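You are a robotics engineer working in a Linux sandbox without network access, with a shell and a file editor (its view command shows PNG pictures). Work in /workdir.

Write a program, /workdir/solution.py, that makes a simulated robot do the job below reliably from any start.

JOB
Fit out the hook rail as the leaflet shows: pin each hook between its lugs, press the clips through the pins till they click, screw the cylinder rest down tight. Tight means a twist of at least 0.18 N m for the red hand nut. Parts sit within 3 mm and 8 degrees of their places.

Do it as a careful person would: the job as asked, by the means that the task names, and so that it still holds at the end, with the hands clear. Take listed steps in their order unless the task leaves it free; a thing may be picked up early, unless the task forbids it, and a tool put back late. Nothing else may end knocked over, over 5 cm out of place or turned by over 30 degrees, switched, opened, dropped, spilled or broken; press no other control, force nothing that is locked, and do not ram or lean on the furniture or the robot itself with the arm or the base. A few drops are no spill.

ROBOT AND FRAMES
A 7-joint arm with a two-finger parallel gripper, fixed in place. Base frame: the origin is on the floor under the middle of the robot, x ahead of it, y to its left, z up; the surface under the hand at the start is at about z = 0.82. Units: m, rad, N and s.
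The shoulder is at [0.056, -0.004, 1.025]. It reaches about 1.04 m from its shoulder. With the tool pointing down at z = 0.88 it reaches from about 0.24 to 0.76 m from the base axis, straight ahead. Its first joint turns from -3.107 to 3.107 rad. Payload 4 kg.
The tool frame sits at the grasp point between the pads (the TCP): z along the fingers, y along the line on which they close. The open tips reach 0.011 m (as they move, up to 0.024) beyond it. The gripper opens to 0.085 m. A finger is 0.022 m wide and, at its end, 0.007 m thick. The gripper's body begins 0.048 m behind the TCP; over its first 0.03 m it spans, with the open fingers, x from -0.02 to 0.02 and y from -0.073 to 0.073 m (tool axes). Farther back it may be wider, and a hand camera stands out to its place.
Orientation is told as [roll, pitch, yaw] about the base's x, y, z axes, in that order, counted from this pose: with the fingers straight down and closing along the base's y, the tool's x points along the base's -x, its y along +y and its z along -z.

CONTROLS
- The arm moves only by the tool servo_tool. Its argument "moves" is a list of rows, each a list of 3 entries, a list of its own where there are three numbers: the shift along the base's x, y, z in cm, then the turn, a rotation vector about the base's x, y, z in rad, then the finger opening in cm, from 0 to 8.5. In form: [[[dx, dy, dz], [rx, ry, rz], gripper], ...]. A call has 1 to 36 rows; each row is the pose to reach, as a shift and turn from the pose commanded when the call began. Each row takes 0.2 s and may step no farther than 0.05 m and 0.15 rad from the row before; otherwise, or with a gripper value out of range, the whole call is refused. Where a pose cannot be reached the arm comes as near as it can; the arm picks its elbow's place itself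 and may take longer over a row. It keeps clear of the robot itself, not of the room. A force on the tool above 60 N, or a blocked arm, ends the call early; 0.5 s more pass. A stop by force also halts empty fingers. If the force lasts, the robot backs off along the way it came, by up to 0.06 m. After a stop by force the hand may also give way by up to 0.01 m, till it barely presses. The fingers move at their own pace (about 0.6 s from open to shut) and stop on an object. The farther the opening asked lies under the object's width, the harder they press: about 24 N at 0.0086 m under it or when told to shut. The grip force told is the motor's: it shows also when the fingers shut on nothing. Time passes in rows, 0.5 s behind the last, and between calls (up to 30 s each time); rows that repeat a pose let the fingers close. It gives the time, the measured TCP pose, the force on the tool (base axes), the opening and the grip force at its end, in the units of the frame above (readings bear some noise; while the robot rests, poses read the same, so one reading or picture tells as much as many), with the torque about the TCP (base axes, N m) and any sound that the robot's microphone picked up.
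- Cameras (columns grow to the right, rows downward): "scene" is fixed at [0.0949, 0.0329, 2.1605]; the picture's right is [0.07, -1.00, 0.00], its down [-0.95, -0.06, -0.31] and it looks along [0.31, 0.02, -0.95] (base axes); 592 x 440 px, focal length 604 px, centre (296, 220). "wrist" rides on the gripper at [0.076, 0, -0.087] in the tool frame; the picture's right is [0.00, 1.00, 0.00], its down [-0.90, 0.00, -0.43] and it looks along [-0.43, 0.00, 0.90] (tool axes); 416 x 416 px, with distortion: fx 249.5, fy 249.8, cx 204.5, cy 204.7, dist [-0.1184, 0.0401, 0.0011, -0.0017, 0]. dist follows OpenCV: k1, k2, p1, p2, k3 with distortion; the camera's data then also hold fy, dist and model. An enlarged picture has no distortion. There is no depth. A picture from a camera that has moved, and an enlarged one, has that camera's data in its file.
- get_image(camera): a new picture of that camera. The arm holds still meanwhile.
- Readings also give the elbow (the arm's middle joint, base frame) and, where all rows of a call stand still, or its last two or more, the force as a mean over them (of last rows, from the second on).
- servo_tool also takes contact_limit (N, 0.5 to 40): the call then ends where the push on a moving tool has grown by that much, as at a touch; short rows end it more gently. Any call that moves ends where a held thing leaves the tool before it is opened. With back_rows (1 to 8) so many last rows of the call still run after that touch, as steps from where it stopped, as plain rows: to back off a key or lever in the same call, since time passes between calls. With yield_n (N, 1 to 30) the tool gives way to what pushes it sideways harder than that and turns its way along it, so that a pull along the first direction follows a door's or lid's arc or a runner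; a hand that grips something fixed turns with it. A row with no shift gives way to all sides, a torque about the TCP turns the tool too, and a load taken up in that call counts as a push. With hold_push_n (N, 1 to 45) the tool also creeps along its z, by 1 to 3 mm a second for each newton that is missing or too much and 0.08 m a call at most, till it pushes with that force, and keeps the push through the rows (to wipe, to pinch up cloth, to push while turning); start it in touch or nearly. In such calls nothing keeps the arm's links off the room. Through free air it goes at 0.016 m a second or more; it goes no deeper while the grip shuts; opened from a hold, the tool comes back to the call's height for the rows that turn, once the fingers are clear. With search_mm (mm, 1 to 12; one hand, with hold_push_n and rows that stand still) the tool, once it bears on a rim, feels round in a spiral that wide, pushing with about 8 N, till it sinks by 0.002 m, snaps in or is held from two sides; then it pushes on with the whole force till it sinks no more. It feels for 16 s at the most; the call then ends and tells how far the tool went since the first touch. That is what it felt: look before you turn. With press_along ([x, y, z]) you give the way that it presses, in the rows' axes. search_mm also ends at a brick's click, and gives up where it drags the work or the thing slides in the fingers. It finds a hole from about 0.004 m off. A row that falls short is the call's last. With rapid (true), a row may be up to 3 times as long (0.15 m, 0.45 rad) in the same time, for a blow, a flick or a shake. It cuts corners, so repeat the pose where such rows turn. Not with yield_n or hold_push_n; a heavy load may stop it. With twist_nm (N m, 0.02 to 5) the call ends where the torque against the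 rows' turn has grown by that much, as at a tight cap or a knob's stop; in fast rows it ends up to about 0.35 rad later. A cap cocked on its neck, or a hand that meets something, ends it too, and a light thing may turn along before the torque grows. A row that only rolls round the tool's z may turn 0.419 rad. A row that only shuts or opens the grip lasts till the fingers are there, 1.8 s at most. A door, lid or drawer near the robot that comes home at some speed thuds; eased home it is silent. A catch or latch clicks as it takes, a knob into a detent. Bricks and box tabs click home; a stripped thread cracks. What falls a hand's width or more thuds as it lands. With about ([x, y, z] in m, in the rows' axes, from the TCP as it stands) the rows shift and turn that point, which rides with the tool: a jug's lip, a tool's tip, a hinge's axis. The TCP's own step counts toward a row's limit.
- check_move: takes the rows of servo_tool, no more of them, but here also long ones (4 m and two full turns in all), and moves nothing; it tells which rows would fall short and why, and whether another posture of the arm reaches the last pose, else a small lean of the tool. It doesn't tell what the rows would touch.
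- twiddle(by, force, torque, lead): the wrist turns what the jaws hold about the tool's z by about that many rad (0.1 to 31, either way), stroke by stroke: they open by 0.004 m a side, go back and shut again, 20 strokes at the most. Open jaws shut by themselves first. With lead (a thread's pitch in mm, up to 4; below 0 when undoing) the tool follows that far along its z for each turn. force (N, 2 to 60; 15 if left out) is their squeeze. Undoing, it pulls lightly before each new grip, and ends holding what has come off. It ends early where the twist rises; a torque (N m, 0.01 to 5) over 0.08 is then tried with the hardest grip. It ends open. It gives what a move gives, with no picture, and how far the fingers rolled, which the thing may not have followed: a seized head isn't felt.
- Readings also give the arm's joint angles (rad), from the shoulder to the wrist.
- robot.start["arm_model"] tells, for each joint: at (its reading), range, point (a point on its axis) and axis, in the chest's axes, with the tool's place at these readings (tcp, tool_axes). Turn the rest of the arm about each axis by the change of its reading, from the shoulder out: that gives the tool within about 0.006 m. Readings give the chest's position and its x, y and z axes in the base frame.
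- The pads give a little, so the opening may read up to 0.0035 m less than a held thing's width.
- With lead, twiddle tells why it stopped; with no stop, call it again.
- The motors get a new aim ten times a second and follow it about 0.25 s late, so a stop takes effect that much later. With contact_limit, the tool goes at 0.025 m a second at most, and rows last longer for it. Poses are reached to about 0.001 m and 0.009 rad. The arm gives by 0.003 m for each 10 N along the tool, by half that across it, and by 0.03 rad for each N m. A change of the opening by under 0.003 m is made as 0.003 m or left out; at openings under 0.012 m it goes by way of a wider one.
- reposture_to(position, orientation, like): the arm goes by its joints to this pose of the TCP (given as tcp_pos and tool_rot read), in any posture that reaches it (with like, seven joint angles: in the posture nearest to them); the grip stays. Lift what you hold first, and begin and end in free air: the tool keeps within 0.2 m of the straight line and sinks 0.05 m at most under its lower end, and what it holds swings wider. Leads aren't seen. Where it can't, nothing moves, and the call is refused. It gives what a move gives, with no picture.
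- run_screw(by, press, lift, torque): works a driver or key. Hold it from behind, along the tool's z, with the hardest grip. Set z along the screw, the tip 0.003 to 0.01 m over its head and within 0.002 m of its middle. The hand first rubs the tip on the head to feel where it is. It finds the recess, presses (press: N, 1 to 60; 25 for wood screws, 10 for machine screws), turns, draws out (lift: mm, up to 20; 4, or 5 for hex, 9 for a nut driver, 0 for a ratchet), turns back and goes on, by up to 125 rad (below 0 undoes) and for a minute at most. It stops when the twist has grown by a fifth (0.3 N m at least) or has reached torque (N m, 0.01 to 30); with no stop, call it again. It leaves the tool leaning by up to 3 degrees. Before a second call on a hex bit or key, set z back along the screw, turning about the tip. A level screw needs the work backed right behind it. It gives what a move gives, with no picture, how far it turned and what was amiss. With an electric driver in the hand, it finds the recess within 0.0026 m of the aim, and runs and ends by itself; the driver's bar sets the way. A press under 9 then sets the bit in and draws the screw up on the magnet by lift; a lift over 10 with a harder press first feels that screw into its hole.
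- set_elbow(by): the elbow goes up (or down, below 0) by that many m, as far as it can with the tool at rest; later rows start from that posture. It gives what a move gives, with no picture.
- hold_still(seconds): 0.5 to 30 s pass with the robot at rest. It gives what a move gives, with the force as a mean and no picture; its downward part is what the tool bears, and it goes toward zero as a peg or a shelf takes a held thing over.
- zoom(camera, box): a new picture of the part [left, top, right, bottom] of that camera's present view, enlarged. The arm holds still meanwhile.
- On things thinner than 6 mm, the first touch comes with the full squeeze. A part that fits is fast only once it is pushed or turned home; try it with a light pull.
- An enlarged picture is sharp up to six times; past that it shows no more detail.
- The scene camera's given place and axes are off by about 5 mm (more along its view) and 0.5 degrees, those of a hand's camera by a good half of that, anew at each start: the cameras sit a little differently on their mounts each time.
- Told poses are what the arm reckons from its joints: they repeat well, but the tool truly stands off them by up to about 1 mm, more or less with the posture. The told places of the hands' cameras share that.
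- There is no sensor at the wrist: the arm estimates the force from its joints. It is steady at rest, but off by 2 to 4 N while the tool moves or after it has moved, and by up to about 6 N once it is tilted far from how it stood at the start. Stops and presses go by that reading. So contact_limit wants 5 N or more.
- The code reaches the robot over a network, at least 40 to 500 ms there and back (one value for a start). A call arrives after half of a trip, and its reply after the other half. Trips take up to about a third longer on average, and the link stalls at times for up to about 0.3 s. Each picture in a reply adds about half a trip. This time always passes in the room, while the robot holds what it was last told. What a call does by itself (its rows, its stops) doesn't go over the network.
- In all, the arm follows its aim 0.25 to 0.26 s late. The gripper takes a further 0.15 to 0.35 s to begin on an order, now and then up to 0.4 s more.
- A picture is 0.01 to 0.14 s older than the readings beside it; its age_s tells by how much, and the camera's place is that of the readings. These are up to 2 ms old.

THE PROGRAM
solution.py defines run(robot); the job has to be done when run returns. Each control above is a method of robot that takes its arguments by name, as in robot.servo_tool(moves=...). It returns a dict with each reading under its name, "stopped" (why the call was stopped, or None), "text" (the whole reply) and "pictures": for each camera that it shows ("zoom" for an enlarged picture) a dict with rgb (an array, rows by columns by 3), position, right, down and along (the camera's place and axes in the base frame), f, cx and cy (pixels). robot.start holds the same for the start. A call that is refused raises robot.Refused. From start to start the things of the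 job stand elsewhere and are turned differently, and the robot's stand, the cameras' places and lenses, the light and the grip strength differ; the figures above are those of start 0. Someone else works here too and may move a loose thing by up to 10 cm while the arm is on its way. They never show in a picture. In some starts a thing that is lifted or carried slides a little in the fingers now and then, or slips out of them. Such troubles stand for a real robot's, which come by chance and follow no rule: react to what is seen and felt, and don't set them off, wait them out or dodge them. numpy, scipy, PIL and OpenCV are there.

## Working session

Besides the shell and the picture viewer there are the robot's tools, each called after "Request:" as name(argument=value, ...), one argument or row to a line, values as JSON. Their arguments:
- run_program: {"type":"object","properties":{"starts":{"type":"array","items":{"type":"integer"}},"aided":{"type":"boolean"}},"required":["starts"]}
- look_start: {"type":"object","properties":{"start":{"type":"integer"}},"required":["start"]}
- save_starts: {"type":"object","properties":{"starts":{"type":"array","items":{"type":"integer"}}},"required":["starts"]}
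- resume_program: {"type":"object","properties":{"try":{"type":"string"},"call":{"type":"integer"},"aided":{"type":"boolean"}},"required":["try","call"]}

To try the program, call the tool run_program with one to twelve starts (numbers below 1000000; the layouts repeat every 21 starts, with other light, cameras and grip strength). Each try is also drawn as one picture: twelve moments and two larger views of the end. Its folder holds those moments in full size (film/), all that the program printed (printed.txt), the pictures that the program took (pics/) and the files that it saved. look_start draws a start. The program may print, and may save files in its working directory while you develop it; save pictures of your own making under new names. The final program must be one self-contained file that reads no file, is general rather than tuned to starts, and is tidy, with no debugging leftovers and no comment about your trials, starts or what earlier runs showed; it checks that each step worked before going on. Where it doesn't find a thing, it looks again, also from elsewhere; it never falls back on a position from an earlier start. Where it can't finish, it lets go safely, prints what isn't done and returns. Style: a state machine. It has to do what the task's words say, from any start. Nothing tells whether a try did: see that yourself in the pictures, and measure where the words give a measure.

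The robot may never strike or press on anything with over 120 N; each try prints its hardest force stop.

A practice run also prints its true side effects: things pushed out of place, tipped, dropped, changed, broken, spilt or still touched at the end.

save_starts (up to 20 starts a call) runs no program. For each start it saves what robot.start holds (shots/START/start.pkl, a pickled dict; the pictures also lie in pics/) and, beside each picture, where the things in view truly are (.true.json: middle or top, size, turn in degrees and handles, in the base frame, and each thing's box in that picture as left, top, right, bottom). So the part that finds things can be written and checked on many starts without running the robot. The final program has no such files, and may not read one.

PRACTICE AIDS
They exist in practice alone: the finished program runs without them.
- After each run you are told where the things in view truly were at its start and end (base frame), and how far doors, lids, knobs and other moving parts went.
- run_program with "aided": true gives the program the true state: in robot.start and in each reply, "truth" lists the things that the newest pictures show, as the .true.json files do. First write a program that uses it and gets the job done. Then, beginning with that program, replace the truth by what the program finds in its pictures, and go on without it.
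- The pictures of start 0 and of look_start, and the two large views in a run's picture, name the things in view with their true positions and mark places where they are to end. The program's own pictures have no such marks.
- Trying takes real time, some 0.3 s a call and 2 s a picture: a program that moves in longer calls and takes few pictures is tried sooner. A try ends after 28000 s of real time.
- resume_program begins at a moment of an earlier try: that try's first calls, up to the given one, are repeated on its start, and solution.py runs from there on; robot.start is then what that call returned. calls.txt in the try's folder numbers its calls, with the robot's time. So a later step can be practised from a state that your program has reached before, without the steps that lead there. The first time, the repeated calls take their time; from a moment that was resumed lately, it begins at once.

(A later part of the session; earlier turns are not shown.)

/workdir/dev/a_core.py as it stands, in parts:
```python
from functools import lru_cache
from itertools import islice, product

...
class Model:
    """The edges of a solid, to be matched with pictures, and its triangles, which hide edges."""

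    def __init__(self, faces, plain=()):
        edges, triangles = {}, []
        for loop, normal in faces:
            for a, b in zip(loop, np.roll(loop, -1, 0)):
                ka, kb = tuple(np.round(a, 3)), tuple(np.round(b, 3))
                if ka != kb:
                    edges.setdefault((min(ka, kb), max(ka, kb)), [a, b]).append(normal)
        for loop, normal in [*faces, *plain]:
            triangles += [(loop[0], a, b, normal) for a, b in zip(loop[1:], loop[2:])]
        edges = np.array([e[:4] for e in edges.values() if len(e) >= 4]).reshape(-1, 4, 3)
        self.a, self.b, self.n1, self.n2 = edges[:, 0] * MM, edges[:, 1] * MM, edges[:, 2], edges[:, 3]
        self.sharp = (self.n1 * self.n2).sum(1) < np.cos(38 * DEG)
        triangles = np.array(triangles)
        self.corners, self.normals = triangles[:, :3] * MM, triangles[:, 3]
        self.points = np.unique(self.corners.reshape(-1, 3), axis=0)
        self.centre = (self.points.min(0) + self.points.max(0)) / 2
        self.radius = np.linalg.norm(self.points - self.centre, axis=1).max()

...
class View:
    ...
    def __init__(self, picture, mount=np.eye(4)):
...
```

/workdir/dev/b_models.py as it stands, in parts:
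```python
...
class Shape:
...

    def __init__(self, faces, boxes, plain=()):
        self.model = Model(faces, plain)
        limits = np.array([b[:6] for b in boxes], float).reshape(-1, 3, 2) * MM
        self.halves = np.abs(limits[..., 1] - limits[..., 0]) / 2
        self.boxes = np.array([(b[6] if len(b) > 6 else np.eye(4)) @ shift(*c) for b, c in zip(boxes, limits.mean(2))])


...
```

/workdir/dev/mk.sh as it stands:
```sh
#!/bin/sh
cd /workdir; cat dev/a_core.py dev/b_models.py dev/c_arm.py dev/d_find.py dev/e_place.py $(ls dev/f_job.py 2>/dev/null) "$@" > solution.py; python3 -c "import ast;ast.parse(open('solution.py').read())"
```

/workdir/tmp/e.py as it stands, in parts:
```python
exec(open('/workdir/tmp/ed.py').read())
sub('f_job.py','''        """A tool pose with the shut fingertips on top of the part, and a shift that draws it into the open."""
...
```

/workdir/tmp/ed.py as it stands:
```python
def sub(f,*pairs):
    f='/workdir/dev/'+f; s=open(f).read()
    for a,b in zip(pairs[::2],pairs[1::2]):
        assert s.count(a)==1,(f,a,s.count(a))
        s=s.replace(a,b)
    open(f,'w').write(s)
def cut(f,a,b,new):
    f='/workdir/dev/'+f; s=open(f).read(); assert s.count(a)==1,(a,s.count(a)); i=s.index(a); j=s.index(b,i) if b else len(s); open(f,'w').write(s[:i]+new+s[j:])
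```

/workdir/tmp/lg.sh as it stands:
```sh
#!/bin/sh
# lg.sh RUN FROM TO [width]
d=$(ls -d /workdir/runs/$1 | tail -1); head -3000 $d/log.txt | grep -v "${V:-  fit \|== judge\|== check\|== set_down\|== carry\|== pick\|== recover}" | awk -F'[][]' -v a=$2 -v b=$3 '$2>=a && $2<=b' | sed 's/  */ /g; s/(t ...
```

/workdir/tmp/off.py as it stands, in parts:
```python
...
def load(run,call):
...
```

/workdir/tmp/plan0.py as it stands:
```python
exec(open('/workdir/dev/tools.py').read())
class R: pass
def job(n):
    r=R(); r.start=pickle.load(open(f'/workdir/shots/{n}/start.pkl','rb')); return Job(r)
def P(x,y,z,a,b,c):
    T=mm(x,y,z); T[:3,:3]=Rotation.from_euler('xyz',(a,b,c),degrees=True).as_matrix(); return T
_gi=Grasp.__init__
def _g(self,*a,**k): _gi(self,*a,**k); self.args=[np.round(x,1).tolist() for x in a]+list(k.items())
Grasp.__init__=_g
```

```bash
cd /workdir; python3 - <<'E'
exec(open('tmp/ed.py').read())
sub('a_core.py','''from functools import lru_cache
''','''"""Fits out the hook rail: a hook, its pin and its clip on the left, the same on the right, the cylinder rest, the nut.

Things are found by fitting edge models of the kit to pictures from the wrist camera. The state machine (class Job)
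takes each part through the same round, and looks at the part again after every time that it has let go of it:

    survey -> choose -> find -> judge -> pick -> carry -> set_down -> (press | tighten) -> check -> judge -> choose ...

A part that cannot go straight to its seat is put down another way round (or dragged into the open) and taken anew.
Any trouble leads to recover, and from there back into the round; finish lets go and takes the hand clear.
"""

from functools import lru_cache
''','def __init__(self, faces, plain=()):','def __init__(self, faces):','for loop, normal in [*faces, *plain]:','for loop, normal in faces:')
sub('a_core.py','''        for loop, normal in faces:
            triangles +=''','''            triangles +=''')
sub('b_models.py','''    def __init__(self, faces, boxes, plain=()):
        self.model = Model(faces, plain)''','''    def __init__(self, faces, boxes):
        self.model = Model(faces)''')
E
grep -n "plain" dev/[a-f]_*.py | cut -c1-150; dev/mk.sh dev/dbg.py; cd tmp; python3 -c "
import runpy; runpy.run_path('../solution.py')"
```

```text
dev/a_core.py:208:        self.occluders, self.explained = [], None
dev/a_core.py:294:        if self.view.explained is not None:
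dev/a_core.py:295:            top = top * (1 - 0.75 * sample(self.view.explained, self.pixels[:, None] + place[..., None] * self.normal[:, None]))
dev/c_arm.py:196:        """Goes to a pose high above the table by the joints, into the plain elbow-up posture."""
dev/c_arm.py:203:        """Rises above everything, and there takes up the plain posture again."""
dev/d_find.py:115:def explain(view, solids):
dev/d_find.py:123:    view.explained = marks
dev/d_find.py:163:                           interpolation=cv2.INTER_AREA) for m in strength_of(maps) * crests * (1 - 0.8 * view.explained)]
dev/e_place.py:108:        """Goes to a pose; where the arm falls short, it tries once more from the plain posture."""
dev/e_place.py:343:            explain(views[-1], self.solids(point))
```

Request:
run_program(
  starts=[7,9,10,11,12,13],
  aided=true,
)

```text
start 7: the program ran to its end; ended at 1142 s after 492 calls; force stops 0; side effects: none; picture: runs/040_start7/film.png
truly, at the start (base frame, m): cylinder hook middle [0.223, 0.61, 0.873], turned -12.0 degrees; clevis pin middle [0.543, 0.293, 0.828], turned 6.0 degrees; hose hook middle [0.159, 0.625, 0.865], turned -12.0 degrees; clevis pin middle [0.612, 0.213, 0.845], turned 43.0 degrees; cylinder rest middle [0.187, 0.411, 0.828], turned -29.0 degrees; hitch clip middle [0.64, 0.164, 0.852], turned -47.0 degrees; hitch clip middle [0.681, 0.203, 0.852], turned -47.0 degrees; red hand nut middle [0.322, 0.342, 0.83], turned -24.0 degrees
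truly, at the end (base frame, m): cylinder hook middle [0.301, 0.5, 0.931], turned -45.0 degrees; clevis pin middle [0.311, 0.503, 0.901], turned -45.0 degrees; hose hook middle [0.451, 0.351, 0.923], turned -44.0 degrees; clevis pin middle [0.453, 0.36, 0.901], turned 134.0 degrees; cylinder rest middle [0.37, 0.419, 0.894], turned -44.0 degrees; hitch clip middle [0.328, 0.5, 0.91], turned -45.0 degrees; hitch clip middle [0.437, 0.363, 0.911], turned 135.0 degrees; red hand nut middle [0.382, 0.431, 0.9], turned -81.0 degrees; leaflet middle [0.464, 0.632, 0.953], turned -49.0 degrees; hook block middle [0.193, 0.626, 0.829], turned -12.0 degrees; pin block middle [0.615, 0.216, 0.832], turned -47.0 degrees
Trouble: the cylinder hook stuck 13 mm before its seat.
Trouble: the cylinder hook stuck 13 mm before its seat.
Trouble: the cylinder hook stuck 13 mm before its seat.
Trouble: the left pin was not made out in the fingers.
Trouble: the left pin was not made out in the fingers.
Trouble: the left pin was not made out in the fingers.
Trouble: the left pin was not made out in the fingers.
Trouble: the left pin was not made out in the fingers.
The hook rail is fitted out.

start 9: the program crashed; ended at 1945 s after 888 calls; force stops 0; side effects: none; picture: runs/040_start9/film.png
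truly, at the start (base frame, m): cylinder hook middle [0.17, 0.59, 0.873], turned -33.0 degrees; clevis pin middle [0.522, 0.252, 0.828], turned 179.0 degrees; hose hook middle [0.116, 0.628, 0.865], turned -33.0 degrees; clevis pin middle [0.612, 0.177, 0.845], turned 35.0 degrees; cylinder rest middle [0.194, 0.384, 0.828], turned 97.0 degrees; hitch clip middle [0.632, 0.124, 0.852], turned -55.0 degrees; hitch clip middle [0.678, 0.156, 0.852], turned -55.0 degrees; red hand nut middle [0.368, 0.346, 0.83], turned -119.0 degrees; pin block middle [0.615, 0.18, 0.832], turned -55.0 degrees
truly, at the end (base frame, m): cylinder hook middle [0.302, 0.499, 0.931], turned -45.0 degrees; clevis pin middle [0.453, 0.36, 0.901], turned 135.0 degrees; hose hook middle [0.45, 0.352, 0.923], turned -45.0 degrees; clevis pin middle [0.31, 0.503, 0.901], turned -44.0 degrees; cylinder rest middle [0.194, 0.384, 0.828], turned 97.0 degrees; hitch clip middle [0.067, 0.497, 0.821], turned -105.0 degrees; hitch clip middle [0.328, 0.5, 0.911], turned -45.0 degrees; red hand nut middle [0.368, 0.346, 0.83], turned -119.0 degrees; hook block middle [0.149, 0.618, 0.829], turned -33.0 degrees; leaflet middle [0.445, 0.623, 0.953], turned -42.0 degrees
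module>
  File "solution.py", line 2210, in run
    else: _run(robot)
          ~~~~^^^^^^^
  File "solution.py", line 2090, in run
    Job(robot).run()
    ~~~~~~~~~~~~~~^^
  File "solution.py", line 1577, in run
    state = state()
  File "solution.py", line 2145, in g
    try: r=f(self,*a,**k)
           ~^^^^^^^^^^^^^
  File "solution.py", line 1904, in find
    self.locate(self.part, doubt=self.setbacks % 3 == 2)
    ~~~~~~~~~~~^^^^^^^^^^^^^^^^^^^^^^^^^^^^^^^^^^^^^^^^^
  File "solution.py", line 1379, in locate
    if thing.pose is not None and self.confirm(thing, doubt):
                                  ~~~~~~~~~~~~^^^^^^^^^^^^^^
  File "solution.py", line 1371, in confirm
    return self.discern(thing, centre) and self.inspect(thing)
           ~~~~~~~~~~~~^^^^^^^^^^^^^^^
  File "solution.py", line 1324, in discern
    views.append(self.look_at(probe, side, lean * DEG, 1.5 * model.radius + 20 * MM, thing, 0.23, views))
                 ~~~~~~~~~~~~^^^^^^^^^^^^^^^^^^^^^^^^^^^^^^^^^^^^^^^^^^^^^^^^^^^^^^^^^^^^^^^^^^^^^^^^^^^
  File "solution.py", line 1143, in look_at
    return self.view(centre, half) if self.stand_at(T for _, T in sorted(options, key=lambda option: option[0])) else None
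                                      ~~~~~~~~~~~~~^^^^^^^^^^^^^^^^^^^^^^^^^^^^^^^^^^^^^^^^^^^^^^^^^^^^^^^^^^^^^
  File "solution.py", line 1109, in stand_at
    self.travel(T, legs)
    ~~~~~~~~~~~^^^^^^^^^
  File "solution.py", line 2128, in _t
    _tv(self,goal,legs); q=np.array(self.reading['joint angles']); e=self.kinematics.joints(goal)
    ~~~^^^^^^^^^^^^^^^^
  File "solution.py", line 1094, in travel
    self.take(legs or self.route(goal))
    ~~~~~~~~~^^^^^^^^^^^^^^^^^^^^^^^^^^
  File "solution.py", line 1089, in take
    self.move(T, 0.03 if k == len(legs) > 1 else 0.045, legs[-1][0] if turning else None)
    ~~~~~~~~~^^^^^^^^^^^^^^^^^^^^^^^^^^^^^^^^^^^^^^^^^^^^^^^^^^^^^^^^^^^^^^^^^^^^^^^^^^^^
  File "solution.py", line 660, in move
    stopped = self.follow(between(self.pose, goal, step, extra_turn=turns))
  File "solution.py", line 641, in follow
    stopped = self.call("servo_tool", moves=rows, **options)
  File "solution.py", line 2118, in _c
    if time.time()-_T0>1500 or _N[0]>(RESUME[1]+CAP if 'RESUME' in globals() else 1200): raise SystemError('watchdog')
                                                                                         ^^^^^^^^^^^^^^^^^^^^^^^^^^^^^
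SystemError: watchdog

start 10: the program ran to its end; ended at 973 s after 405 calls; force stops 0; side effects: none; picture: runs/040_start10/film.png
truly, at the start (base frame, m): cylinder hook middle [0.52, 0.368, 0.873], turned -111.0 degrees; clevis pin middle [0.521, -0.094, 0.828], turned 165.0 degrees; hose hook middle [0.545, 0.429, 0.865], turned -111.0 degrees; clevis pin middle [0.5, -0.215, 0.845], turned 0.0 degrees; cylinder rest middle [0.368, 0.174, 0.828], turned 167.0 degrees; hitch clip middle [0.487, -0.27, 0.852], turned -90.0 degrees; hitch clip middle [0.543, -0.27, 0.852], turned -90.0 degrees; red hand nut middle [0.629, -0.242, 0.83], turned -112.0 degrees; pin block middle [0.504, -0.215, 0.832], turned -90.0 degrees
truly, at the end (base frame, m): cylinder hook middle [0.566, 0.189, 0.931], turned -90.0 degrees; clevis pin middle [0.575, -0.016, 0.901], turned 89.0 degrees; hose hook middle [0.568, -0.019, 0.923], turned -90.0 degrees; clevis pin middle [0.575, 0.186, 0.901], turned -89.0 degrees; cylinder rest middle [0.559, 0.085, 0.894], turned -90.0 degrees; hitch clip middle [0.566, -0.002, 0.911], turned 90.0 degrees; hitch clip middle [0.585, 0.172, 0.911], turned -90.0 degrees; red hand nut middle [0.575, 0.085, 0.9], turned -5.0 degrees; leaflet middle [0.777, 0.068, 0.953], turned -81.0 degrees; pin block middle [0.504, -0.215, 0.832], turned -90.0 degrees; hook block middle [0.54, 0.396, 0.829], turned -111.0 degrees
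The hook rail is fitted out.

start 11: the program ran to its end; ended at 1571 s after 635 calls; force stops 0; side effects: none; picture: runs/040_start11/film.png
truly, at the start (base frame, m): cylinder hook middle [0.251, 0.645, 0.873], turned -48.0 degrees; clevis pin middle [0.486, 0.257, 0.836], turned 56.0 degrees; hose hook middle [0.208, 0.695, 0.865], turned -48.0 degrees; clevis pin middle [0.553, 0.218, 0.845], turned 48.0 degrees; cylinder rest middle [0.328, 0.396, 0.828], turned -17.0 degrees; hitch clip middle [0.585, 0.171, 0.852], turned -42.0 degrees; hitch clip middle [0.622, 0.212, 0.852], turned -42.0 degrees; red hand nut middle [0.172, 0.347, 0.83], turned -92.0 degrees
truly, at the end (base frame, m): cylinder hook middle [0.302, 0.499, 0.931], turned -45.0 degrees; clevis pin middle [0.453, 0.36, 0.901], turned 134.0 degrees; hose hook middle [0.45, 0.352, 0.923], turned -45.0 degrees; clevis pin middle [0.311, 0.503, 0.901], turned -45.0 degrees; cylinder rest middle [0.371, 0.42, 0.894], turned -44.0 degrees; hitch clip middle [0.328, 0.5, 0.91], turned -45.0 degrees; hitch clip middle [0.436, 0.363, 0.911], turned 135.0 degrees; red hand nut middle [0.382, 0.431, 0.9], turned 100.0 degrees; leaflet middle [0.561, 0.525, 0.953], turned -43.0 degrees; pin block middle [0.556, 0.221, 0.832], turned -42.0 degrees; hook block middle [0.236, 0.675, 0.829], turned -48.0 degrees
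Trouble: the right pin was not felt where it should be.
Trouble: the right pin was not felt where it should be.
Trouble: the right pin was not made out in the fingers.
Trouble: the right pin was not made out in the fingers.
Trouble: the right pin was not made out in the fingers.
Trouble: the right pin was not made out in the fingers.
Trouble: the right pin was not made out in the fingers.
Trouble: the cylinder rest is no longer where it was.
The hook rail is fitted out.

start 12: the program ran to its end; ended at 8 s after 9 calls; force stops 0; side effects: none; picture: runs/040_start12/film.png
truly, at the start (base frame, m): cylinder hook middle [0.068, 0.589, 0.873], turned -28.0 degrees; clevis pin middle [0.491, 0.32, 0.845], turned 14.0 degrees; hose hook middle [0.01, 0.622, 0.865], turned -28.0 degrees; clevis pin middle [0.473, 0.251, 0.836], turned 135.0 degrees; cylinder rest middle [0.249, 0.403, 0.828], turned -165.0 degrees; hitch clip middle [0.504, 0.21, 0.852], turned -76.0 degrees; hitch clip middle [0.559, 0.224, 0.852], turned -76.0 degrees; red hand nut middle [0.367, 0.337, 0.83], turned 157.0 degrees
truly, at the end (base frame, m): cylinder hook middle [0.068, 0.589, 0.873], turned -28.0 degrees; clevis pin middle [0.491, 0.32, 0.845], turned 14.0 degrees; hose hook middle [0.01, 0.622, 0.865], turned -28.0 degrees; clevis pin middle [0.473, 0.251, 0.836], turned 135.0 degrees; cylinder rest middle [0.249, 0.403, 0.828], turned -165.0 degrees; hitch clip middle [0.504, 0.21, 0.852], turned -76.0 degrees; hitch clip middle [0.559, 0.224, 0.852], turned -76.0 degrees; red hand nut middle [0.367, 0.337, 0.83], turned 157.0 degrees
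Trouble: the arm stopped (stopped in row 1: the arm was blocked (arm near the robot's body)).
Trouble: the arm stopped (stopped in row 1: the arm was blocked (arm near the robot's body)).
Trouble: the arm stopped (stopped in row 1: the arm was blocked (arm near the robot's body)).
Trouble: the arm stopped (stopped in row 1: the arm was blocked (arm near the robot's body)).
Trouble: the arm stopped (stopped in row 1: the arm was blocked (arm near the robot's body)).
Trouble: the arm stopped (stopped in row 1: the arm was blocked (arm near the robot's body)).
Trouble: the arm stopped (stopped in row 1: the arm was blocked (arm near the robot's body)).
Trouble: the arm stopped (stopped in row 1: the arm was blocked (arm near the robot's body)).
Trouble: the arm stopped (stopped in row 1: the arm was blocked (arm near the robot's body)).
Not done: cylinder hook, left pin, left clip, hose hook, right pin, right clip, cylinder rest, hand nut.

start 13: the program ran to its end; ended at 1531 s after 631 calls; force stops 0; side effects: none; picture: runs/040_start13/film.png
truly, at the start (base frame, m): cylinder hook middle [0.174, 0.478, 0.873], turned -19.0 degrees; clevis pin middle [0.597, 0.156, 0.845], turned 31.0 degrees; hose hook middle [0.112, 0.501, 0.865], turned -19.0 degrees; clevis pin middle [0.625, 0.108, 0.845], turned 31.0 degrees; cylinder rest middle [0.343, 0.346, 0.828], turned 88.0 degrees; hitch clip middle [0.641, 0.054, 0.852], turned -59.0 degrees; hitch clip middle [0.689, 0.083, 0.852], turned -59.0 degrees; red hand nut middle [0.659, 0.251, 0.83], turned 97.0 degrees; pin block middle [0.628, 0.111, 0.832], turned -59.0 degrees
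truly, at the end (base frame, m): cylinder hook middle [0.337, 0.463, 0.931], turned -45.0 degrees; clevis pin middle [0.346, 0.468, 0.901], turned -44.0 degrees; hose hook middle [0.485, 0.317, 0.923], turned -45.0 degrees; clevis pin middle [0.489, 0.324, 0.901], turned 134.0 degrees; cylinder rest middle [0.406, 0.385, 0.894], turned -45.0 degrees; hitch clip middle [0.471, 0.328, 0.91], turned 135.0 degrees; hitch clip middle [0.363, 0.465, 0.91], turned -45.0 degrees; red hand nut middle [0.417, 0.396, 0.9], turned -112.0 degrees; leaflet middle [0.658, 0.506, 0.953], turned -45.0 degrees; hook block middle [0.146, 0.498, 0.829], turned -19.0 degrees
Trouble: the arm stopped (stopped in row 9: the held thing left the tool).
Trouble: there is no way to set the hand nut down as it is held.
Trouble: there is no way to set the hand nut down as it is held.
Trouble: there is no way to set the hand nut down as it is held.
Trouble: there is no way to set the hand nut down as it is held.
Trouble: there is no way to set the hand nut down as it is held.
The hook rail is fitted out.
```

```bash
cd /workdir; head -12 runs/040_start12/log.txt | cut -c1-300; cat runs/040_start12/calls.txt | head -3; ls runs/040_start12/ runs/040_start12/film; python3 - <<'E'
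import pickle,glob,numpy as np
for s in range(21):
    try: d=pickle.load(open(f'shots/{s}/start.pkl','rb'))
    except Exception as e: print(s,'-'); continue
    print(s,d['tcp_pos'],d['tool_rot'],d['joint angles'],d['elbow'])
E
```

```text
[0] == survey  t 0
[1]   call servo_tool {} stop: row 1: the arm was blocked (arm near the robot's body) {'stops so far': 1} F [ 0.1 -0.1 -0.1] M [ 0.   -0.02  0.01] w 85.3
[1] !! TROUBLE the arm stopped (stopped in row 1: the arm was blocked (arm near the robot's body))
[1] == recover  t 1
[1] == survey  t 1
[2]   call servo_tool {} stop: row 1: the arm was blocked (arm near the robot's body) {'stops so far': 2} F [ 0.  -0.6  0.4] M [0.19 0.08 0.05] w 85.3
[2] !! TROUBLE the arm stopped (stopped in row 1: the arm was blocked (arm near the robot's body))
[2] == recover  t 2
[2] == survey  t 2
[3]   call servo_tool {} stop: row 1: the arm was blocked (arm near the robot's body) {'stops so far': 3} F [-1.1 -0.4  1.3] M [ 0.17 -0.02  0.09] w 85.3
[3] !! TROUBLE the arm stopped (stopped in row 1: the arm was blocked (arm near the robot's body))
[3] == recover  t 3
1 1.4 s servo_tool
2 2.3 s servo_tool
3 3.2 s servo_tool
runs/040_start12/:
calls.txt
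data.pkl
film
film.png
log.txt
pics
printed.txt
snaps.pkl
solution.py

runs/040_start12/film:
00_0s.png
01_0s.png
02_0s.png
03_6s.png
04_6s.png
05_6s.png
06_6s.png
07_6s.png
08_6s.png
09_8s.png
10_8s.png
11_8s.png
0 [0.459, 0.0272, 1.1156] [0.0, 0.0, 0.0] [-0.712, 0.419, -1.21, 1.377, 0.391, 1.606, 2.69] [0.1791, -0.1151, 1.412]
1 [0.1186, 0.357, 1.1839] [0.0, 0.0, 0.0] [1.457, 0.122, 0.065, 1.286, -0.007, 1.735, 1.745] [0.0709, 0.051, 1.4421]
2 [0.3829, 0.2546, 1.1546] [0.0, 0.0, 0.0] [0.623, 0.237, -0.058, 1.237, 0.014, 1.667, 2.464] [0.143, 0.0531, 1.434]
3 [0.3581, -0.115, 1.1494] [0.0, 0.0, 0.0] [-0.265, 0.009, 0.108, 1.52, -0.002, 1.613, -2.768] [0.063, -0.006, 1.4461]
4 [0.499, 0.2139, 1.1019] [0.0, -0.002, -0.002] [0.093, 0.501, -0.661, 1.117, 0.302, 1.614, 2.461] [0.259, 0.0121, 1.3958]
5 [-0.003, 0.3763, 1.1716] [0.0, 0.0, 0.0] [1.737, 0.166, 0.005, 1.272, -0.002, 1.703, 1.408] [0.0542, 0.0701, 1.4401]
6 [0.1116, 0.3594, 1.1453] [0.002, 0.0, 0.001] [1.398, 0.117, -0.031, 1.417, 0.003, 1.607, 1.714] [0.0742, 0.0471, 1.443]
7 [0.0022, 0.3763, 1.1586] [0.002, 0.0, 0.0] [1.758, 0.159, 0.049, 1.321, -0.007, 1.66, 1.429] [0.053, 0.067, 1.4399]
8 [0.4574, 0.0467, 1.1112] [0.002, 0.0, 0.0] [-0.675, 0.431, -1.232, 1.389, 0.405, 1.597, 2.628] [0.187, -0.114, 1.4101]
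9 [0.394, 0.2371, 1.1742] [0.0, 0.0, -0.001] [0.562, 0.241, -0.075, 1.171, 0.017, 1.73, 2.51] [0.1469, 0.0488, 1.434]
10 [0.3451, -0.1506, 1.2035] [0.001, 0.0, 0.0] [0.003, 0.026, 0.52, 1.33, -0.014, 1.789, -2.628] [0.074, -0.006, 1.4452]
11 [0.1791, 0.331, 1.1663] [0.0, 0.0, 0.0] [1.239, 0.093, 0.019, 1.375, -0.002, 1.674, 1.92] [0.078, 0.0349, 1.444]
12 [0.1667, 0.3371, 1.1943] [0.0, 0.0, 0.0] [1.323, 0.106, 0.073, 1.272, -0.009, 1.765, 1.89] [0.076, 0.042, 1.443]
13 [0.3705, 0.0703, 1.1601] [-0.004, -0.005, -0.002] [2.054, -0.421, 1.26, 1.513, 0.412, 1.747, 2.396] [0.146, -0.1431, 1.4111]
14 [-0.0285, 0.3752, 1.1741] [0.0, 0.0, 0.0] [1.56, 0.192, -0.314, 1.243, 0.059, 1.714, 1.283] [0.067, 0.079, 1.438]
15 [0.3143, -0.2874, 1.1118] [0.0, 0.0, 0.002] [-0.836, 0.166, 0.017, 1.463, -0.003, 1.513, -2.286] [0.1032, -0.0549, 1.4399]
16 [0.2879, 0.2417, 1.1758] [0.0, 0.0, 0.0] [0.93, 0.045, 0.129, 1.396, -0.007, 1.7, 2.339] [0.076, 0.0131, 1.4452]
17 [0.2715, 0.2604, 1.1174] [0.0, -0.002, 0.0] [0.862, 0.052, -0.024, 1.576, 0.002, 1.511, 2.255] [0.0779, 0.0132, 1.4451]
18 [-0.0365, 0.4373, 1.0756] [0.0, 0.0, 0.0] [1.595, 0.346, -0.281, 1.354, 0.094, 1.454, 1.271] [0.0621, 0.141, 1.4213]
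19 [0.3708, 0.2717, 1.1338] [0.002, 0.0, 0.0] [0.714, 0.236, -0.003, 1.304, 0.0, 1.599, 2.426] [0.1381, 0.0599, 1.434]
20 -
```

```bash
cd /workdir; V="  fit \|== judge\|== check\|== recover\|== pick\|== carry" tmp/lg.sh 040_start9 150 900 170 | grep -v "^\[[0-9]*\] {" | head -120
```

```text
[151] seat miss [669.27 150.15 827.73 -2.3 -0.37 -54.65] fitted False
[151] grasp [[0.0, 9.4, 37.8], 21.3, 0.1, 180, 0, -7, 8, 15] gap 33 slant 7 0.1 s
[159] hold change [-0.42 -0.46 -0.27 2.01 -0.13 -0.55] w 20.6 grip 42.4 q 0.68
[163] hold change [-0.56 -0.22 -0.8 8.38 -0.69 0.24] w 20.6 grip 42.7 q 0.71
[165] hold change [ 0.13 0.14 -0.05 0.14 0.55 -0.49] w 20.3 grip 42.5 q 0.73
[165] == set_down left clip t 338
[169] part vs goal [-0.01 -0.19 0.22 -0.06 0.05 -0.16]
[169] == press left clip t 351
[184] seat miss [-0.35 -0.4 0.2 -1.71 -0.21 -0.14] fitted True
[184] == find hose hook t 378
[195] seat miss [119.35 634.32 840.1 0.02 -0.1 -33.24] fitted False
[195] grasp [[0, -5, 37], 12, 0.0, -90, ('lean', 0), ('depth', 21)] gap 24 slant 0 0.0 s
[203] hold change [ 1.28 -0.18 12.86 0.06 0.07 0.66] w 11.9 grip 42.9 q 0.84
[208] hold change [ 0.3 -0.03 3.25 -0.11 1.78 -0.05] w 11.9 grip 42.8 q 0.85
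[208] == set_down hose hook t 425
[211] part vs goal [ 0.22 0.03 -0.06 0.04 -0.24 -0.04]
[218] seat miss [-0.36 0.18 -0.16 -0.14 -0.11 0.24] fitted True
[218] == find right pin t 449
[237] seat miss [537.86 251.28 826.34 0.12 2.72 178.51] fitted False
[237] grasp [[19, 0, 0], 10.0, 3.6, 0, 0, -15, -7.8, 3.2] gap 17 slant 12 1.0 s
[246] hold change [-0.62 -0.01 0.88 1.05 -0.76 0.3 ] w 10.1 grip 42.4 q 0.7
[246] goal cost 10
[251] hold change [-0.06 -0.12 0.33 0.35 0.44 0.26] w 10.1 grip 42.9 q 0.66
[251] goal cost 10
[251] == set_down right pin t 516
[257] part vs goal [-0.09 -0.51 -2.58 0.02 0.42 0.18]
[265] seat miss [436.96 83.82 825.21 -0.71 2.01 60.74] fitted False
[265] grasp [[-4.9, 0.0, 0.0], 22.0, 1.0, 0, 0, -3, 10, 4.5] gap 34 slant 1 0.1 s
[274] hold change [-0.56 0.45 0.43 -0.31 -0.42 0.55] w 21.7 grip 42.4 q 0.72
[278] hold change [ 0.23 0.08 -0.18 0.34 -0.26 0.06] w 21.7 grip 42.6 q 0.8
[278] == set_down right pin t 566
[283] part vs goal [ 0.54 0.34 -0.27 0.19 0.3 -0.05]
[292] seat miss [-0.84 -0.31 -0.42 -1.18 -0.5 0.17] fitted True
[292] == find right clip t 594
[299] seat miss [625.24 117.95 828.07 -7.69 -1.19 -53.99] fitted False
[299] grasp [[0.0, 9.4, 37.8], 21.3, 0.1, 180, 0, -7, 8, 15] gap 33 slant 10 0.0 s
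[310] hold change [-0.79 0.19 -0.35 1.04 -0.35 -0.45] w 20.6 grip 42.8 q 0.66
[314] !! TROUBLE the arm stopped (stopped in row 1: the held thing left the tool)
[315] == find right clip t 640
[321] changes 321 vs 33 [(158, [305, 183]), (26, [304, 138]), (17, [297, 227])]
[332] discern right clip [327, 329, 332] [388. 213. 828.] q [0.76, 0.76, 0.76, 0.76] [392.12 203.26 820.06 41.34 -89.4 56.39] 5.0 s
[343] seat miss [391.91 203.35 820.62 93.23 -89.53 4.59] fitted False
[343] grasp [[0, 6, 24], 48.2, 6.0, 0, 90, 90, ('depth', -0.8)] gap 60 slant 0 1.1 s
[355] hold change [ 0.08 -1.21 0.3 -0.3 0.01 0.52] w 47.9 grip 16.5 q 0.69
[355] goal cost 11.475710450698736
[361] hold change [-0.05 0.24 0.24 0.1 -0.57 -0.19] w 47.9 grip 16.5 q 0.7
[361] goal cost 11.475710450698736
[361] == set_down right clip t 742
[367] part vs goal [-2.14 -0.23 -0.65 -0.16 -0.23 0.41]
[374] seat miss [151.82 610.74 828.22 59.13 -89.57 -2.94] fitted False
[374] grasp [[0.0, 9.4, 37.8], 21.3, 7.0, 0, 0, 60, -7.5, 3.5] gap 28 slant 30 3.0 s
[383] hold change [ 0.34 -0.71 -0.18 -0.19 -1.91 -1.03] w 21.3 grip 42.9 q 0.69
[383] goal cost 30
[388] hold change [-0.2 0.15 0.21 -0.36 -0.38 0.03] w 21.3 grip 42.5 q 0.66
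[388] goal cost 30
[388] == set_down right clip t 801
[395] part vs goal [-1.53 -0.03 -3.86 -0.05 -0.04 -0.21]
[400] == find right clip t 824
[414] discern right clip [406, 411, 414] [ 49. 495. 843.] q [0.76, 0.76, 0.76, 0.76] [ 56.87 485.87 820.48 -73.08 -89.31 74.3 ] 4.1 s
[422] seat miss [ 56.79 485.62 820.15 -139.89 -89.71 140.84] fitted False
[422] grasp [[0, 6, 24], 48.2, 6.0, 180, -90, -90, ('depth', -0.8)] gap 60 slant 0 0.1 s
[425] !! TROUBLE the right clip is no longer where it was
[425] == find right clip t 889
[430] changes 430 vs 26 [(174, [162, 278]), (35, [202, 257]), (21, [118, 288])]
[444] discern right clip [433, 437, 444] [ 51. 540. 830.] q [0.79, 0.78, 0.78, 0.78] [115.01 550.19 820.38 58.36 -89.43 -32.03] 3.7 s
[452] seat miss [ 114.97 550.53 820.73 -136.84 -89.66 163.28] fitted False
[452] grasp [[0, 6, 24], 48.2, 6.0, 0, 90, 90, ('depth', -0.8)] gap 60 slant 0 3.1 s
[464] hold change [-0.88 -0.96 0.02 0.5 -0.46 0.58] w 47.6 grip 21.4 q 0.73
[464] goal cost 40
[468] hold change [-0.12 -0.07 0.27 0.1 0.25 0.25] w 47.6 grip 20.2 q 0.72
[468] goal cost 40
[468] == set_down right clip t 978
[471] part vs goal [-2.53 0.16 0.52 -0.03 0.13 -0.07]
[478] seat miss [ 74.98 497.47 820.67 29.52 -89.73 -2.42] fitted False
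[478] grasp [[0, 6, 24], 48.2, 6.0, 180, -90, -90, ('depth', -0.8)] gap 60 slant 0 0.1 s
[488] !! TROUBLE the arm stopped (stopped in row 8: the held thing left the tool)
[489] == find right clip t 1024
[493] changes 493 vs 26 [(176, [114, 326]), (31, [158, 316]), (21, [69, 327])]
[504] discern right clip [496, 501, 504] [ 42. 507. 830.] q [0.75, 0.75, 0.75, 0.75] [ 66.41 506.65 820.69 -83.49 -88.82 99.08] 3.5 s
[514] seat miss [ 66.3 506.86 820.5 72.14 -89.69 -56.55] fitted False
[514] grasp [[0, 6, 24], 48.2, 6.0, 180, -90, -90, ('depth', -0.8)] gap 60 slant 0 0.1 s
[524] !! TROUBLE the arm stopped (stopped in row 4: the held thing left the tool)
[525] hold change [-3.3 -2.26 13.66 -6.87 -5.87 -4.62] w 52.2 grip 0.0 q 0.69
[525] goal cost 10.451002637136998
[529] !! TROUBLE the right clip was not made out in the fingers
[530] == find right clip t 1120
[534] changes 534 vs 26 [(178, [111, 328]), (35, [155, 319]), (21, [67, 337])]
[544] discern right clip [537, 541, 544] [ 79. 509. 830.] q [0.75, 0.75, 0.74, 0.74] [ 63.81 505.44 820.46 -64.63 -89.58 80.13] 3.5 s
[552] seat miss [ 63.7 505.57 820.46 -87.17 -87.35 102.8 ] fitted False
[552] grasp [[0, 6, 24], 48.2, 6.0, 180, -90, -90, ('depth', -0.8)] gap 60 slant 3 0.1 s
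[561] !! TROUBLE the fingers did not close on the right clip as they should
[563] == find right clip t 1198
[575] seat miss [ 59.34 504.51 820.43 91.39 -89.68 -76.82] fitted False
[575] grasp [[0, 6, 24], 48.2, 6.0, 180, -90, -90, ('depth', -0.8)] gap 60 slant 0 0.1 s
[587] hold change [ 0.01 -0.48 0.39 -0.61 -0.91 -0.18] w 47.9 grip 20.4 q 0.76
[587] goal cost 10.470462019218422
[591] hold change [ 0.09 0.1 -0.08 0.01 0.5 0.08] w 47.6 grip 20.8 q 0.76
[591] goal cost 10.470462019218422
[591] == set_down right clip t 1255
[593] part vs goal [-1.18 -0.15 -0.21 0.04 -0.24 0.11]
[602] seat miss [151.73 611.75 828.62 -85.89 -89.44 141.81] fitted False
[602] grasp [[0, 6, 24], 48.2, 6.0, 0, 90, 90, ('depth', -0.8)] gap 60 slant 1 3.3 s
[614] hold change [ -5.26 -1.72 6.07 4.01 -29.24 2.81] w 47.9 grip 21.4 q 0.62
[614] goal cost 30
[618] hold change [ 1. -1. -0.45 -2.08 23.5 0.24] w 47.6 grip 20.5 q 0.69
[618] goal cost 40
[620] !! TROUBLE the arm stopped (stopped in row 8: the held thing left the tool)
[621] == find right clip t 1325
[625] changes 625 vs 26 [(156, [126, 325]), (30, [136, 281]), (19, [116, 369])]
[633] discern right clip [628, 630, 633] [ 53. 507. 830.] q [0.73, 0.73, 0.73, 0.73] [ 60.31 530.65 820.59 -86.29 -88.71 167.26] 4.5 s
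[642] seat miss [ 60.39 530.84 821.07 164.57 -89.86 -83.62] fitted False
[642] grasp [[0, 6, 24], 48.2, 6.0, 180, -90, -90, ('depth', -0.8)] gap 60 slant 0 0.1 s
[655] hold change [ 0.2 1.43 0.24 0.22 -1.08 0.05] w 47.6 grip 20.1 q 0.71
[655] goal cost 10.443274328722953
[659] hold change [-0.07 -0. 0.16 -0.02 -0.34 0.23] w 47.6 grip 19.9 q 0.75
[659] goal cost 10.443274328722953
[659] == set_down right clip t 1413
[665] part vs goal [-1.4 0.59 0.12 -0.06 -0.22 -0.09]
[673] seat miss [ 151.81 612.91 829.35 -109.21 -88.38 164.92] fitted False
[673] grasp [[0.0, 9.4, 37.8], 21.3, 7.0, 0, 0, 60, -7.5, 3.5] gap 28 slant 31 4.5 s
```

View /workdir/runs/040_start12/film/11_8s.png

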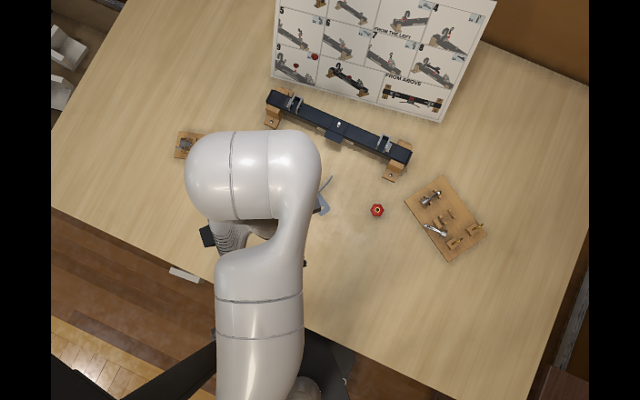

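```bash
cd /workdir; grep -al "blocked" runs/*/log.txt; cat tmp/off.py; cat tmp/t3.py; V="  fit [A-OQ-Z]\|== judge\|== check\|== recover" tmp/lg.sh 040_start7 50 190 150; python3 - <<'E'
import pickle
D=pickle.load(open('runs/040_start12/snaps.pkl','rb'))
for k,v in D.items(): print(k,pickle.loads(v)['reading'])
E
```

```text
runs/040_start12/log.txt
# offline: j=load(run,call)
exec(open('/workdir/tmp/plan0.py').read())
def load(run,call):
    d0=sorted(glob.glob(f'/workdir/runs/{run}*'))[-1]; n=int(d0.split('start')[-1])
    j=job(n if os.path.exists(f'/workdir/shots/{n}') else n%21); d=pickle.loads(pickle.load(open(d0+'/snaps.pkl','rb'))[call]); j.__dict__.update(d['rest'])
    for t,(t.pose,t.last_seen,t.fitted) in zip([j.rail,j.leaflet,*j.loose],d['things']): pass
    for s,s.fast in zip(j.steps,d['fast']): pass
    j.step=j.steps[d['step']] if d['step'] is not None else None; j.held=j.part if d['held'] else None
    for k,C in (('grasp',Grasp),('goal',Goal)):
        if d[k]: o=C.__new__(C); o.__dict__.update(d[k]); setattr(j,k,o)
    if 'reading' in d: j.reading=d['reading']
    else:
        v=[v for v in pickle.load(open(d0+'/data.pkl','rb'))['views'] if v['n']<=call][-1]; T=v['tool']; j.bias=np.zeros(3)
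        j.reading={'tcp_pos':T[:3,3],'tool_rot':Rotation.from_matrix((T@DOWN)[:3,:3]).as_euler('xyz'),'opening':v['opening']*MM,'joint angles':j.kinematics.joints(T)}
    if j.step and j.part.pose is not None: j.goals=j.list_goals()
    return j
exec(open('/workdir/tmp/off.py').read())
for run,call in (('031_start8',466),('031_start8',493),('031_start8',1126),('031_start3',178),('031_start3',210),('031_start3',264),('031_start2',244),('031_start2',283)):
    j=load(run,call); p=j.part; print(run,call,len(j.ledges()))
    for k in range(5):
        t=time.time()
        if j.plan():
            g=j.best_goal(j.goals,inv(j.grasp.tool),j.grasp.width)[1]
            print('   ',j.grasp.args,'slant',round(slant_of(p.pose@j.grasp.tool)/DEG),'->',g.cost,round(slant_of(g.pose@j.grasp.tool)/DEG),fmt(g.pose)[:3],j.daring,round(time.time()-t,1),'s')
            if g.snug or g.cost==30: break
            p.pose=mm(z=-1.8)@g.pose
        else:
            try: G,m=j.plan_drag(); print(f'    drag {slant_of(G)/DEG:.0f}/{np.linalg.norm(m)*1000:.0f} '); p.pose=shift(*m)@p.pose
            except Trouble: print('    X'); break
[52] seat miss [223.78 618.1 840.3 -0.04 0.51 -12.32] fitted False
[52] == pick cylinder hook t 107
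[52] grasp [[0, -8, 68], 12, 0.0, -90, ('lean', 0), ('depth', 27)] gap 24 slant 1 0.1 s
[59] == carry cylinder hook t 121
[60] hold change [-0.3 -0.01 0.12 -0.56 0.18 -0.81] w 12.0 grip 34.9 q 0.73
[63] hold change [-1.05 0.23 10.78 0.45 -3.62 0.24] w 12.0 grip 35.0 q 0.75
[65] hold change [ 0.22 0.08 -0.11 0.12 -0.1 0.12] w 12.0 grip 34.6 q 0.71
[65] == set_down cylinder hook t 126
[72] {'cl': 5} stop: row 16: touch {} F [ 0.8 -1.5 -1.2] w 12.0
[72] part vs goal [-0.9 0.37 12.67 -0.01 0.29 0.04]
[72] >> feel_round 
[73] {} F [-0.44 -3.43 9.35] w 12.0
[75] !! TROUBLE the cylinder hook stuck 13 mm before its seat
[76] == carry cylinder hook t 150
[77] hold change [ 0.31 -0.08 0.07 -0.02 0.03 -0.12] w 12.0 grip 34.6 q 0.68
[78] hold change [ 0.16 -0.03 -0.1 0.03 0.03 0.14] w 12.0 grip 34.6 q 0.7
[78] == set_down cylinder hook t 150
[85] {'cl': 5} stop: row 17: touch {} F [-1.5 -1.4 0. ] w 12.0
[85] part vs goal [-0.28 0.13 12.78 -0.07 -0.22 -0.01]
[85] >> feel_round 
[86] {} F [-1.87 -1.78 8.03] w 12.0
[88] !! TROUBLE the cylinder hook stuck 13 mm before its seat
[89] == carry cylinder hook t 175
[90] hold change [ 0.19 0.06 -0.05 -0.05 -0.05 -0.22] w 12.0 grip 34.4 q 0.68
[91] hold change [ 0.08 -0.04 -0.13 0.03 -0.05 0.33] w 12.0 grip 34.4 q 0.68
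[91] == set_down cylinder hook t 175
[93] {'cl': 5} stop: row 16: touch {} F [-1.9 -0.4 0.9] w 12.0
[93] part vs goal [ 0.01 -0.32 12.88 -0.11 0. -0.04]
[93] >> feel_round 
[94] {} F [-1.76 -1.78 9.34] w 12.0
[96] !! TROUBLE the cylinder hook stuck 13 mm before its seat
[97] == carry cylinder hook t 192
[98] hold change [ 0.2 -0.09 0.04 0. -0.14 -0.05] w 12.0 grip 34.8 q 0.7
[98] goal cost 10
[102] hold change [-1.35 -0.12 -5.05 -0.18 3.78 0.16] w 12.0 grip 34.6 q 0.79
[102] goal cost 10
[104] hold change [-0.27 -0.02 0.01 -0.02 0.26 -0.1 ] w 12.0 grip 34.2 q 0.83
[104] goal cost 10
[104] == set_down cylinder hook t 200
[107] part vs goal [ 0.28 -0.38 -3.07 0.03 0.13 0.05]
[115] seat miss [ 49.4 505.28 832.36 -0.13 0.11 -0.5 ] fitted False
[115] == pick cylinder hook t 222
[115] grasp [[0, -8, 68], 12, 0.0, -90, ('lean', 0), ('depth', 27)] gap 24 slant 0 0.0 s
[125] == carry cylinder hook t 240
[126] hold change [ 0.11 0.04 0.2 -0.28 0.02 -1.1 ] w 12.0 grip 34.9 q 0.71
[130] hold change [-1. 0.15 16.25 0.63 -1.89 1.14] w 12.0 grip 34.6 q 0.73
[132] hold change [-0.71 -0.05 -4.6 -0.06 2.74 0.49] w 12.0 grip 34.9 q 0.78
[134] hold change [-1.59 0.03 -1.74 -0.01 2.67 -0.09] w 12.0 grip 35.0 q 0.83
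[134] == set_down cylinder hook t 249
[141] part vs goal [-0.37 -1.06 -5.13 -0.01 0.24 0.16]
[148] seat miss [-0.89 1.22 -0.58 0.13 0.44 -0.05] fitted True
[148] == find left pin t 278
[162] fit PIN [162] 0.0 333 d [-0.22 -0.08 -0.54 -0.02 0.13 -0.19]
[162] fit PIN [162] 0.01 346 d [-0.05 -0.09 0.01 0.24 0.07 0.08]
[173] discern left pin [166, 170, 173] [386. 193. 846.] q [0.09, 0.09, 0.08, 0.07] None 6.1 s
[186] fit PIN [186] 0.63 293 d [-0.86 2.94 0.16 0.21 -0.16 -0.96]
[186] fit PIN [186] 0.64 292 d [ 0. -0. -0.01 0.02 -0.02 0.01]
[188] fit PIN [186, 188] 0.62 584 d [ 0.86 -0.03 -0.76 -0.42 -0.23 0.01]
[188] fit PIN [186, 188] 0.62 584 d [-0. -0. -0.01 0.07 -0.01 0. ]
[188] seat miss [526.68 290.73 826.32 -0.14 2.11 6.16] fitted False
[188] == pick left pin t 378
[188] grasp [[19, 0, 0], 10.0, 3.6, 180, 0, -15, -7.8, 3.2] gap 17 slant 17 1.4 s
0 {'tcp_pos': [0.1667, 0.3371, 1.1943], 'tool_rot': [0.0, 0.0, 0.0], 'opening': 0.0853, 'joint angles': [1.323, 0.106, 0.073, 1.272, -0.009, 1.765, 1.89]}
1 {'tcp_pos': [0.1666, 0.3371, 1.1943], 'tool_rot': [0.0, 0.0, 0.0], 'opening': 0.0853, 'joint angles': [1.323, 0.106, 0.073, 1.272, -0.009, 1.765, 1.89]}
2 {'tcp_pos': [0.1666, 0.3372, 1.1942], 'tool_rot': [0.0, 0.0, 0.0], 'opening': 0.0853, 'joint angles': [1.321, 0.106, 0.072, 1.272, -0.009, 1.765, 1.89]}
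3 {'tcp_pos': [0.1666, 0.3371, 1.1941], 'tool_rot': [0.0, 0.0, 0.0], 'opening': 0.0853, 'joint angles': [1.321, 0.106, 0.072, 1.272, -0.009, 1.765, 1.89]}
4 {'tcp_pos': [0.1666, 0.3371, 1.1943], 'tool_rot': [0.0, 0.0, 0.0], 'opening': 0.0853, 'joint angles': [1.321, 0.106, 0.072, 1.272, -0.009, 1.765, 1.89]}
5 {'tcp_pos': [0.1666, 0.3371, 1.1942], 'tool_rot': [0.0, 0.0, 0.0], 'opening': 0.0853, 'joint angles': [1.321, 0.106, 0.07, 1.272, -0.009, 1.765, 1.89]}
6 {'tcp_pos': [0.1666, 0.3371, 1.1943], 'tool_rot': [0.0, 0.0, 0.0], 'opening': 0.0853, 'joint angles': [1.321, 0.106, 0.07, 1.272, -0.009, 1.765, 1.89]}
7 {'tcp_pos': [0.1666, 0.3371, 1.1941], 'tool_rot': [0.0, 0.0, 0.0], 'opening': 0.0853, 'joint angles': [1.319, 0.106, 0.07, 1.272, -0.009, 1.765, 1.888]}
8 {'tcp_pos': [0.1665, 0.3371, 1.1943], 'tool_rot': [0.0, 0.0, 0.0], 'opening': 0.0853, 'joint angles': [1.319, 0.105, 0.07, 1.272, -0.009, 1.765, 1.888]}
9 {'tcp_pos': [0.1665, 0.3371, 1.1942], 'tool_rot': [0.0, 0.0, 0.0], 'opening': 0.0853, 'joint angles': [1.319, 0.106, 0.068, 1.272, -0.009, 1.765, 1.888]}
```

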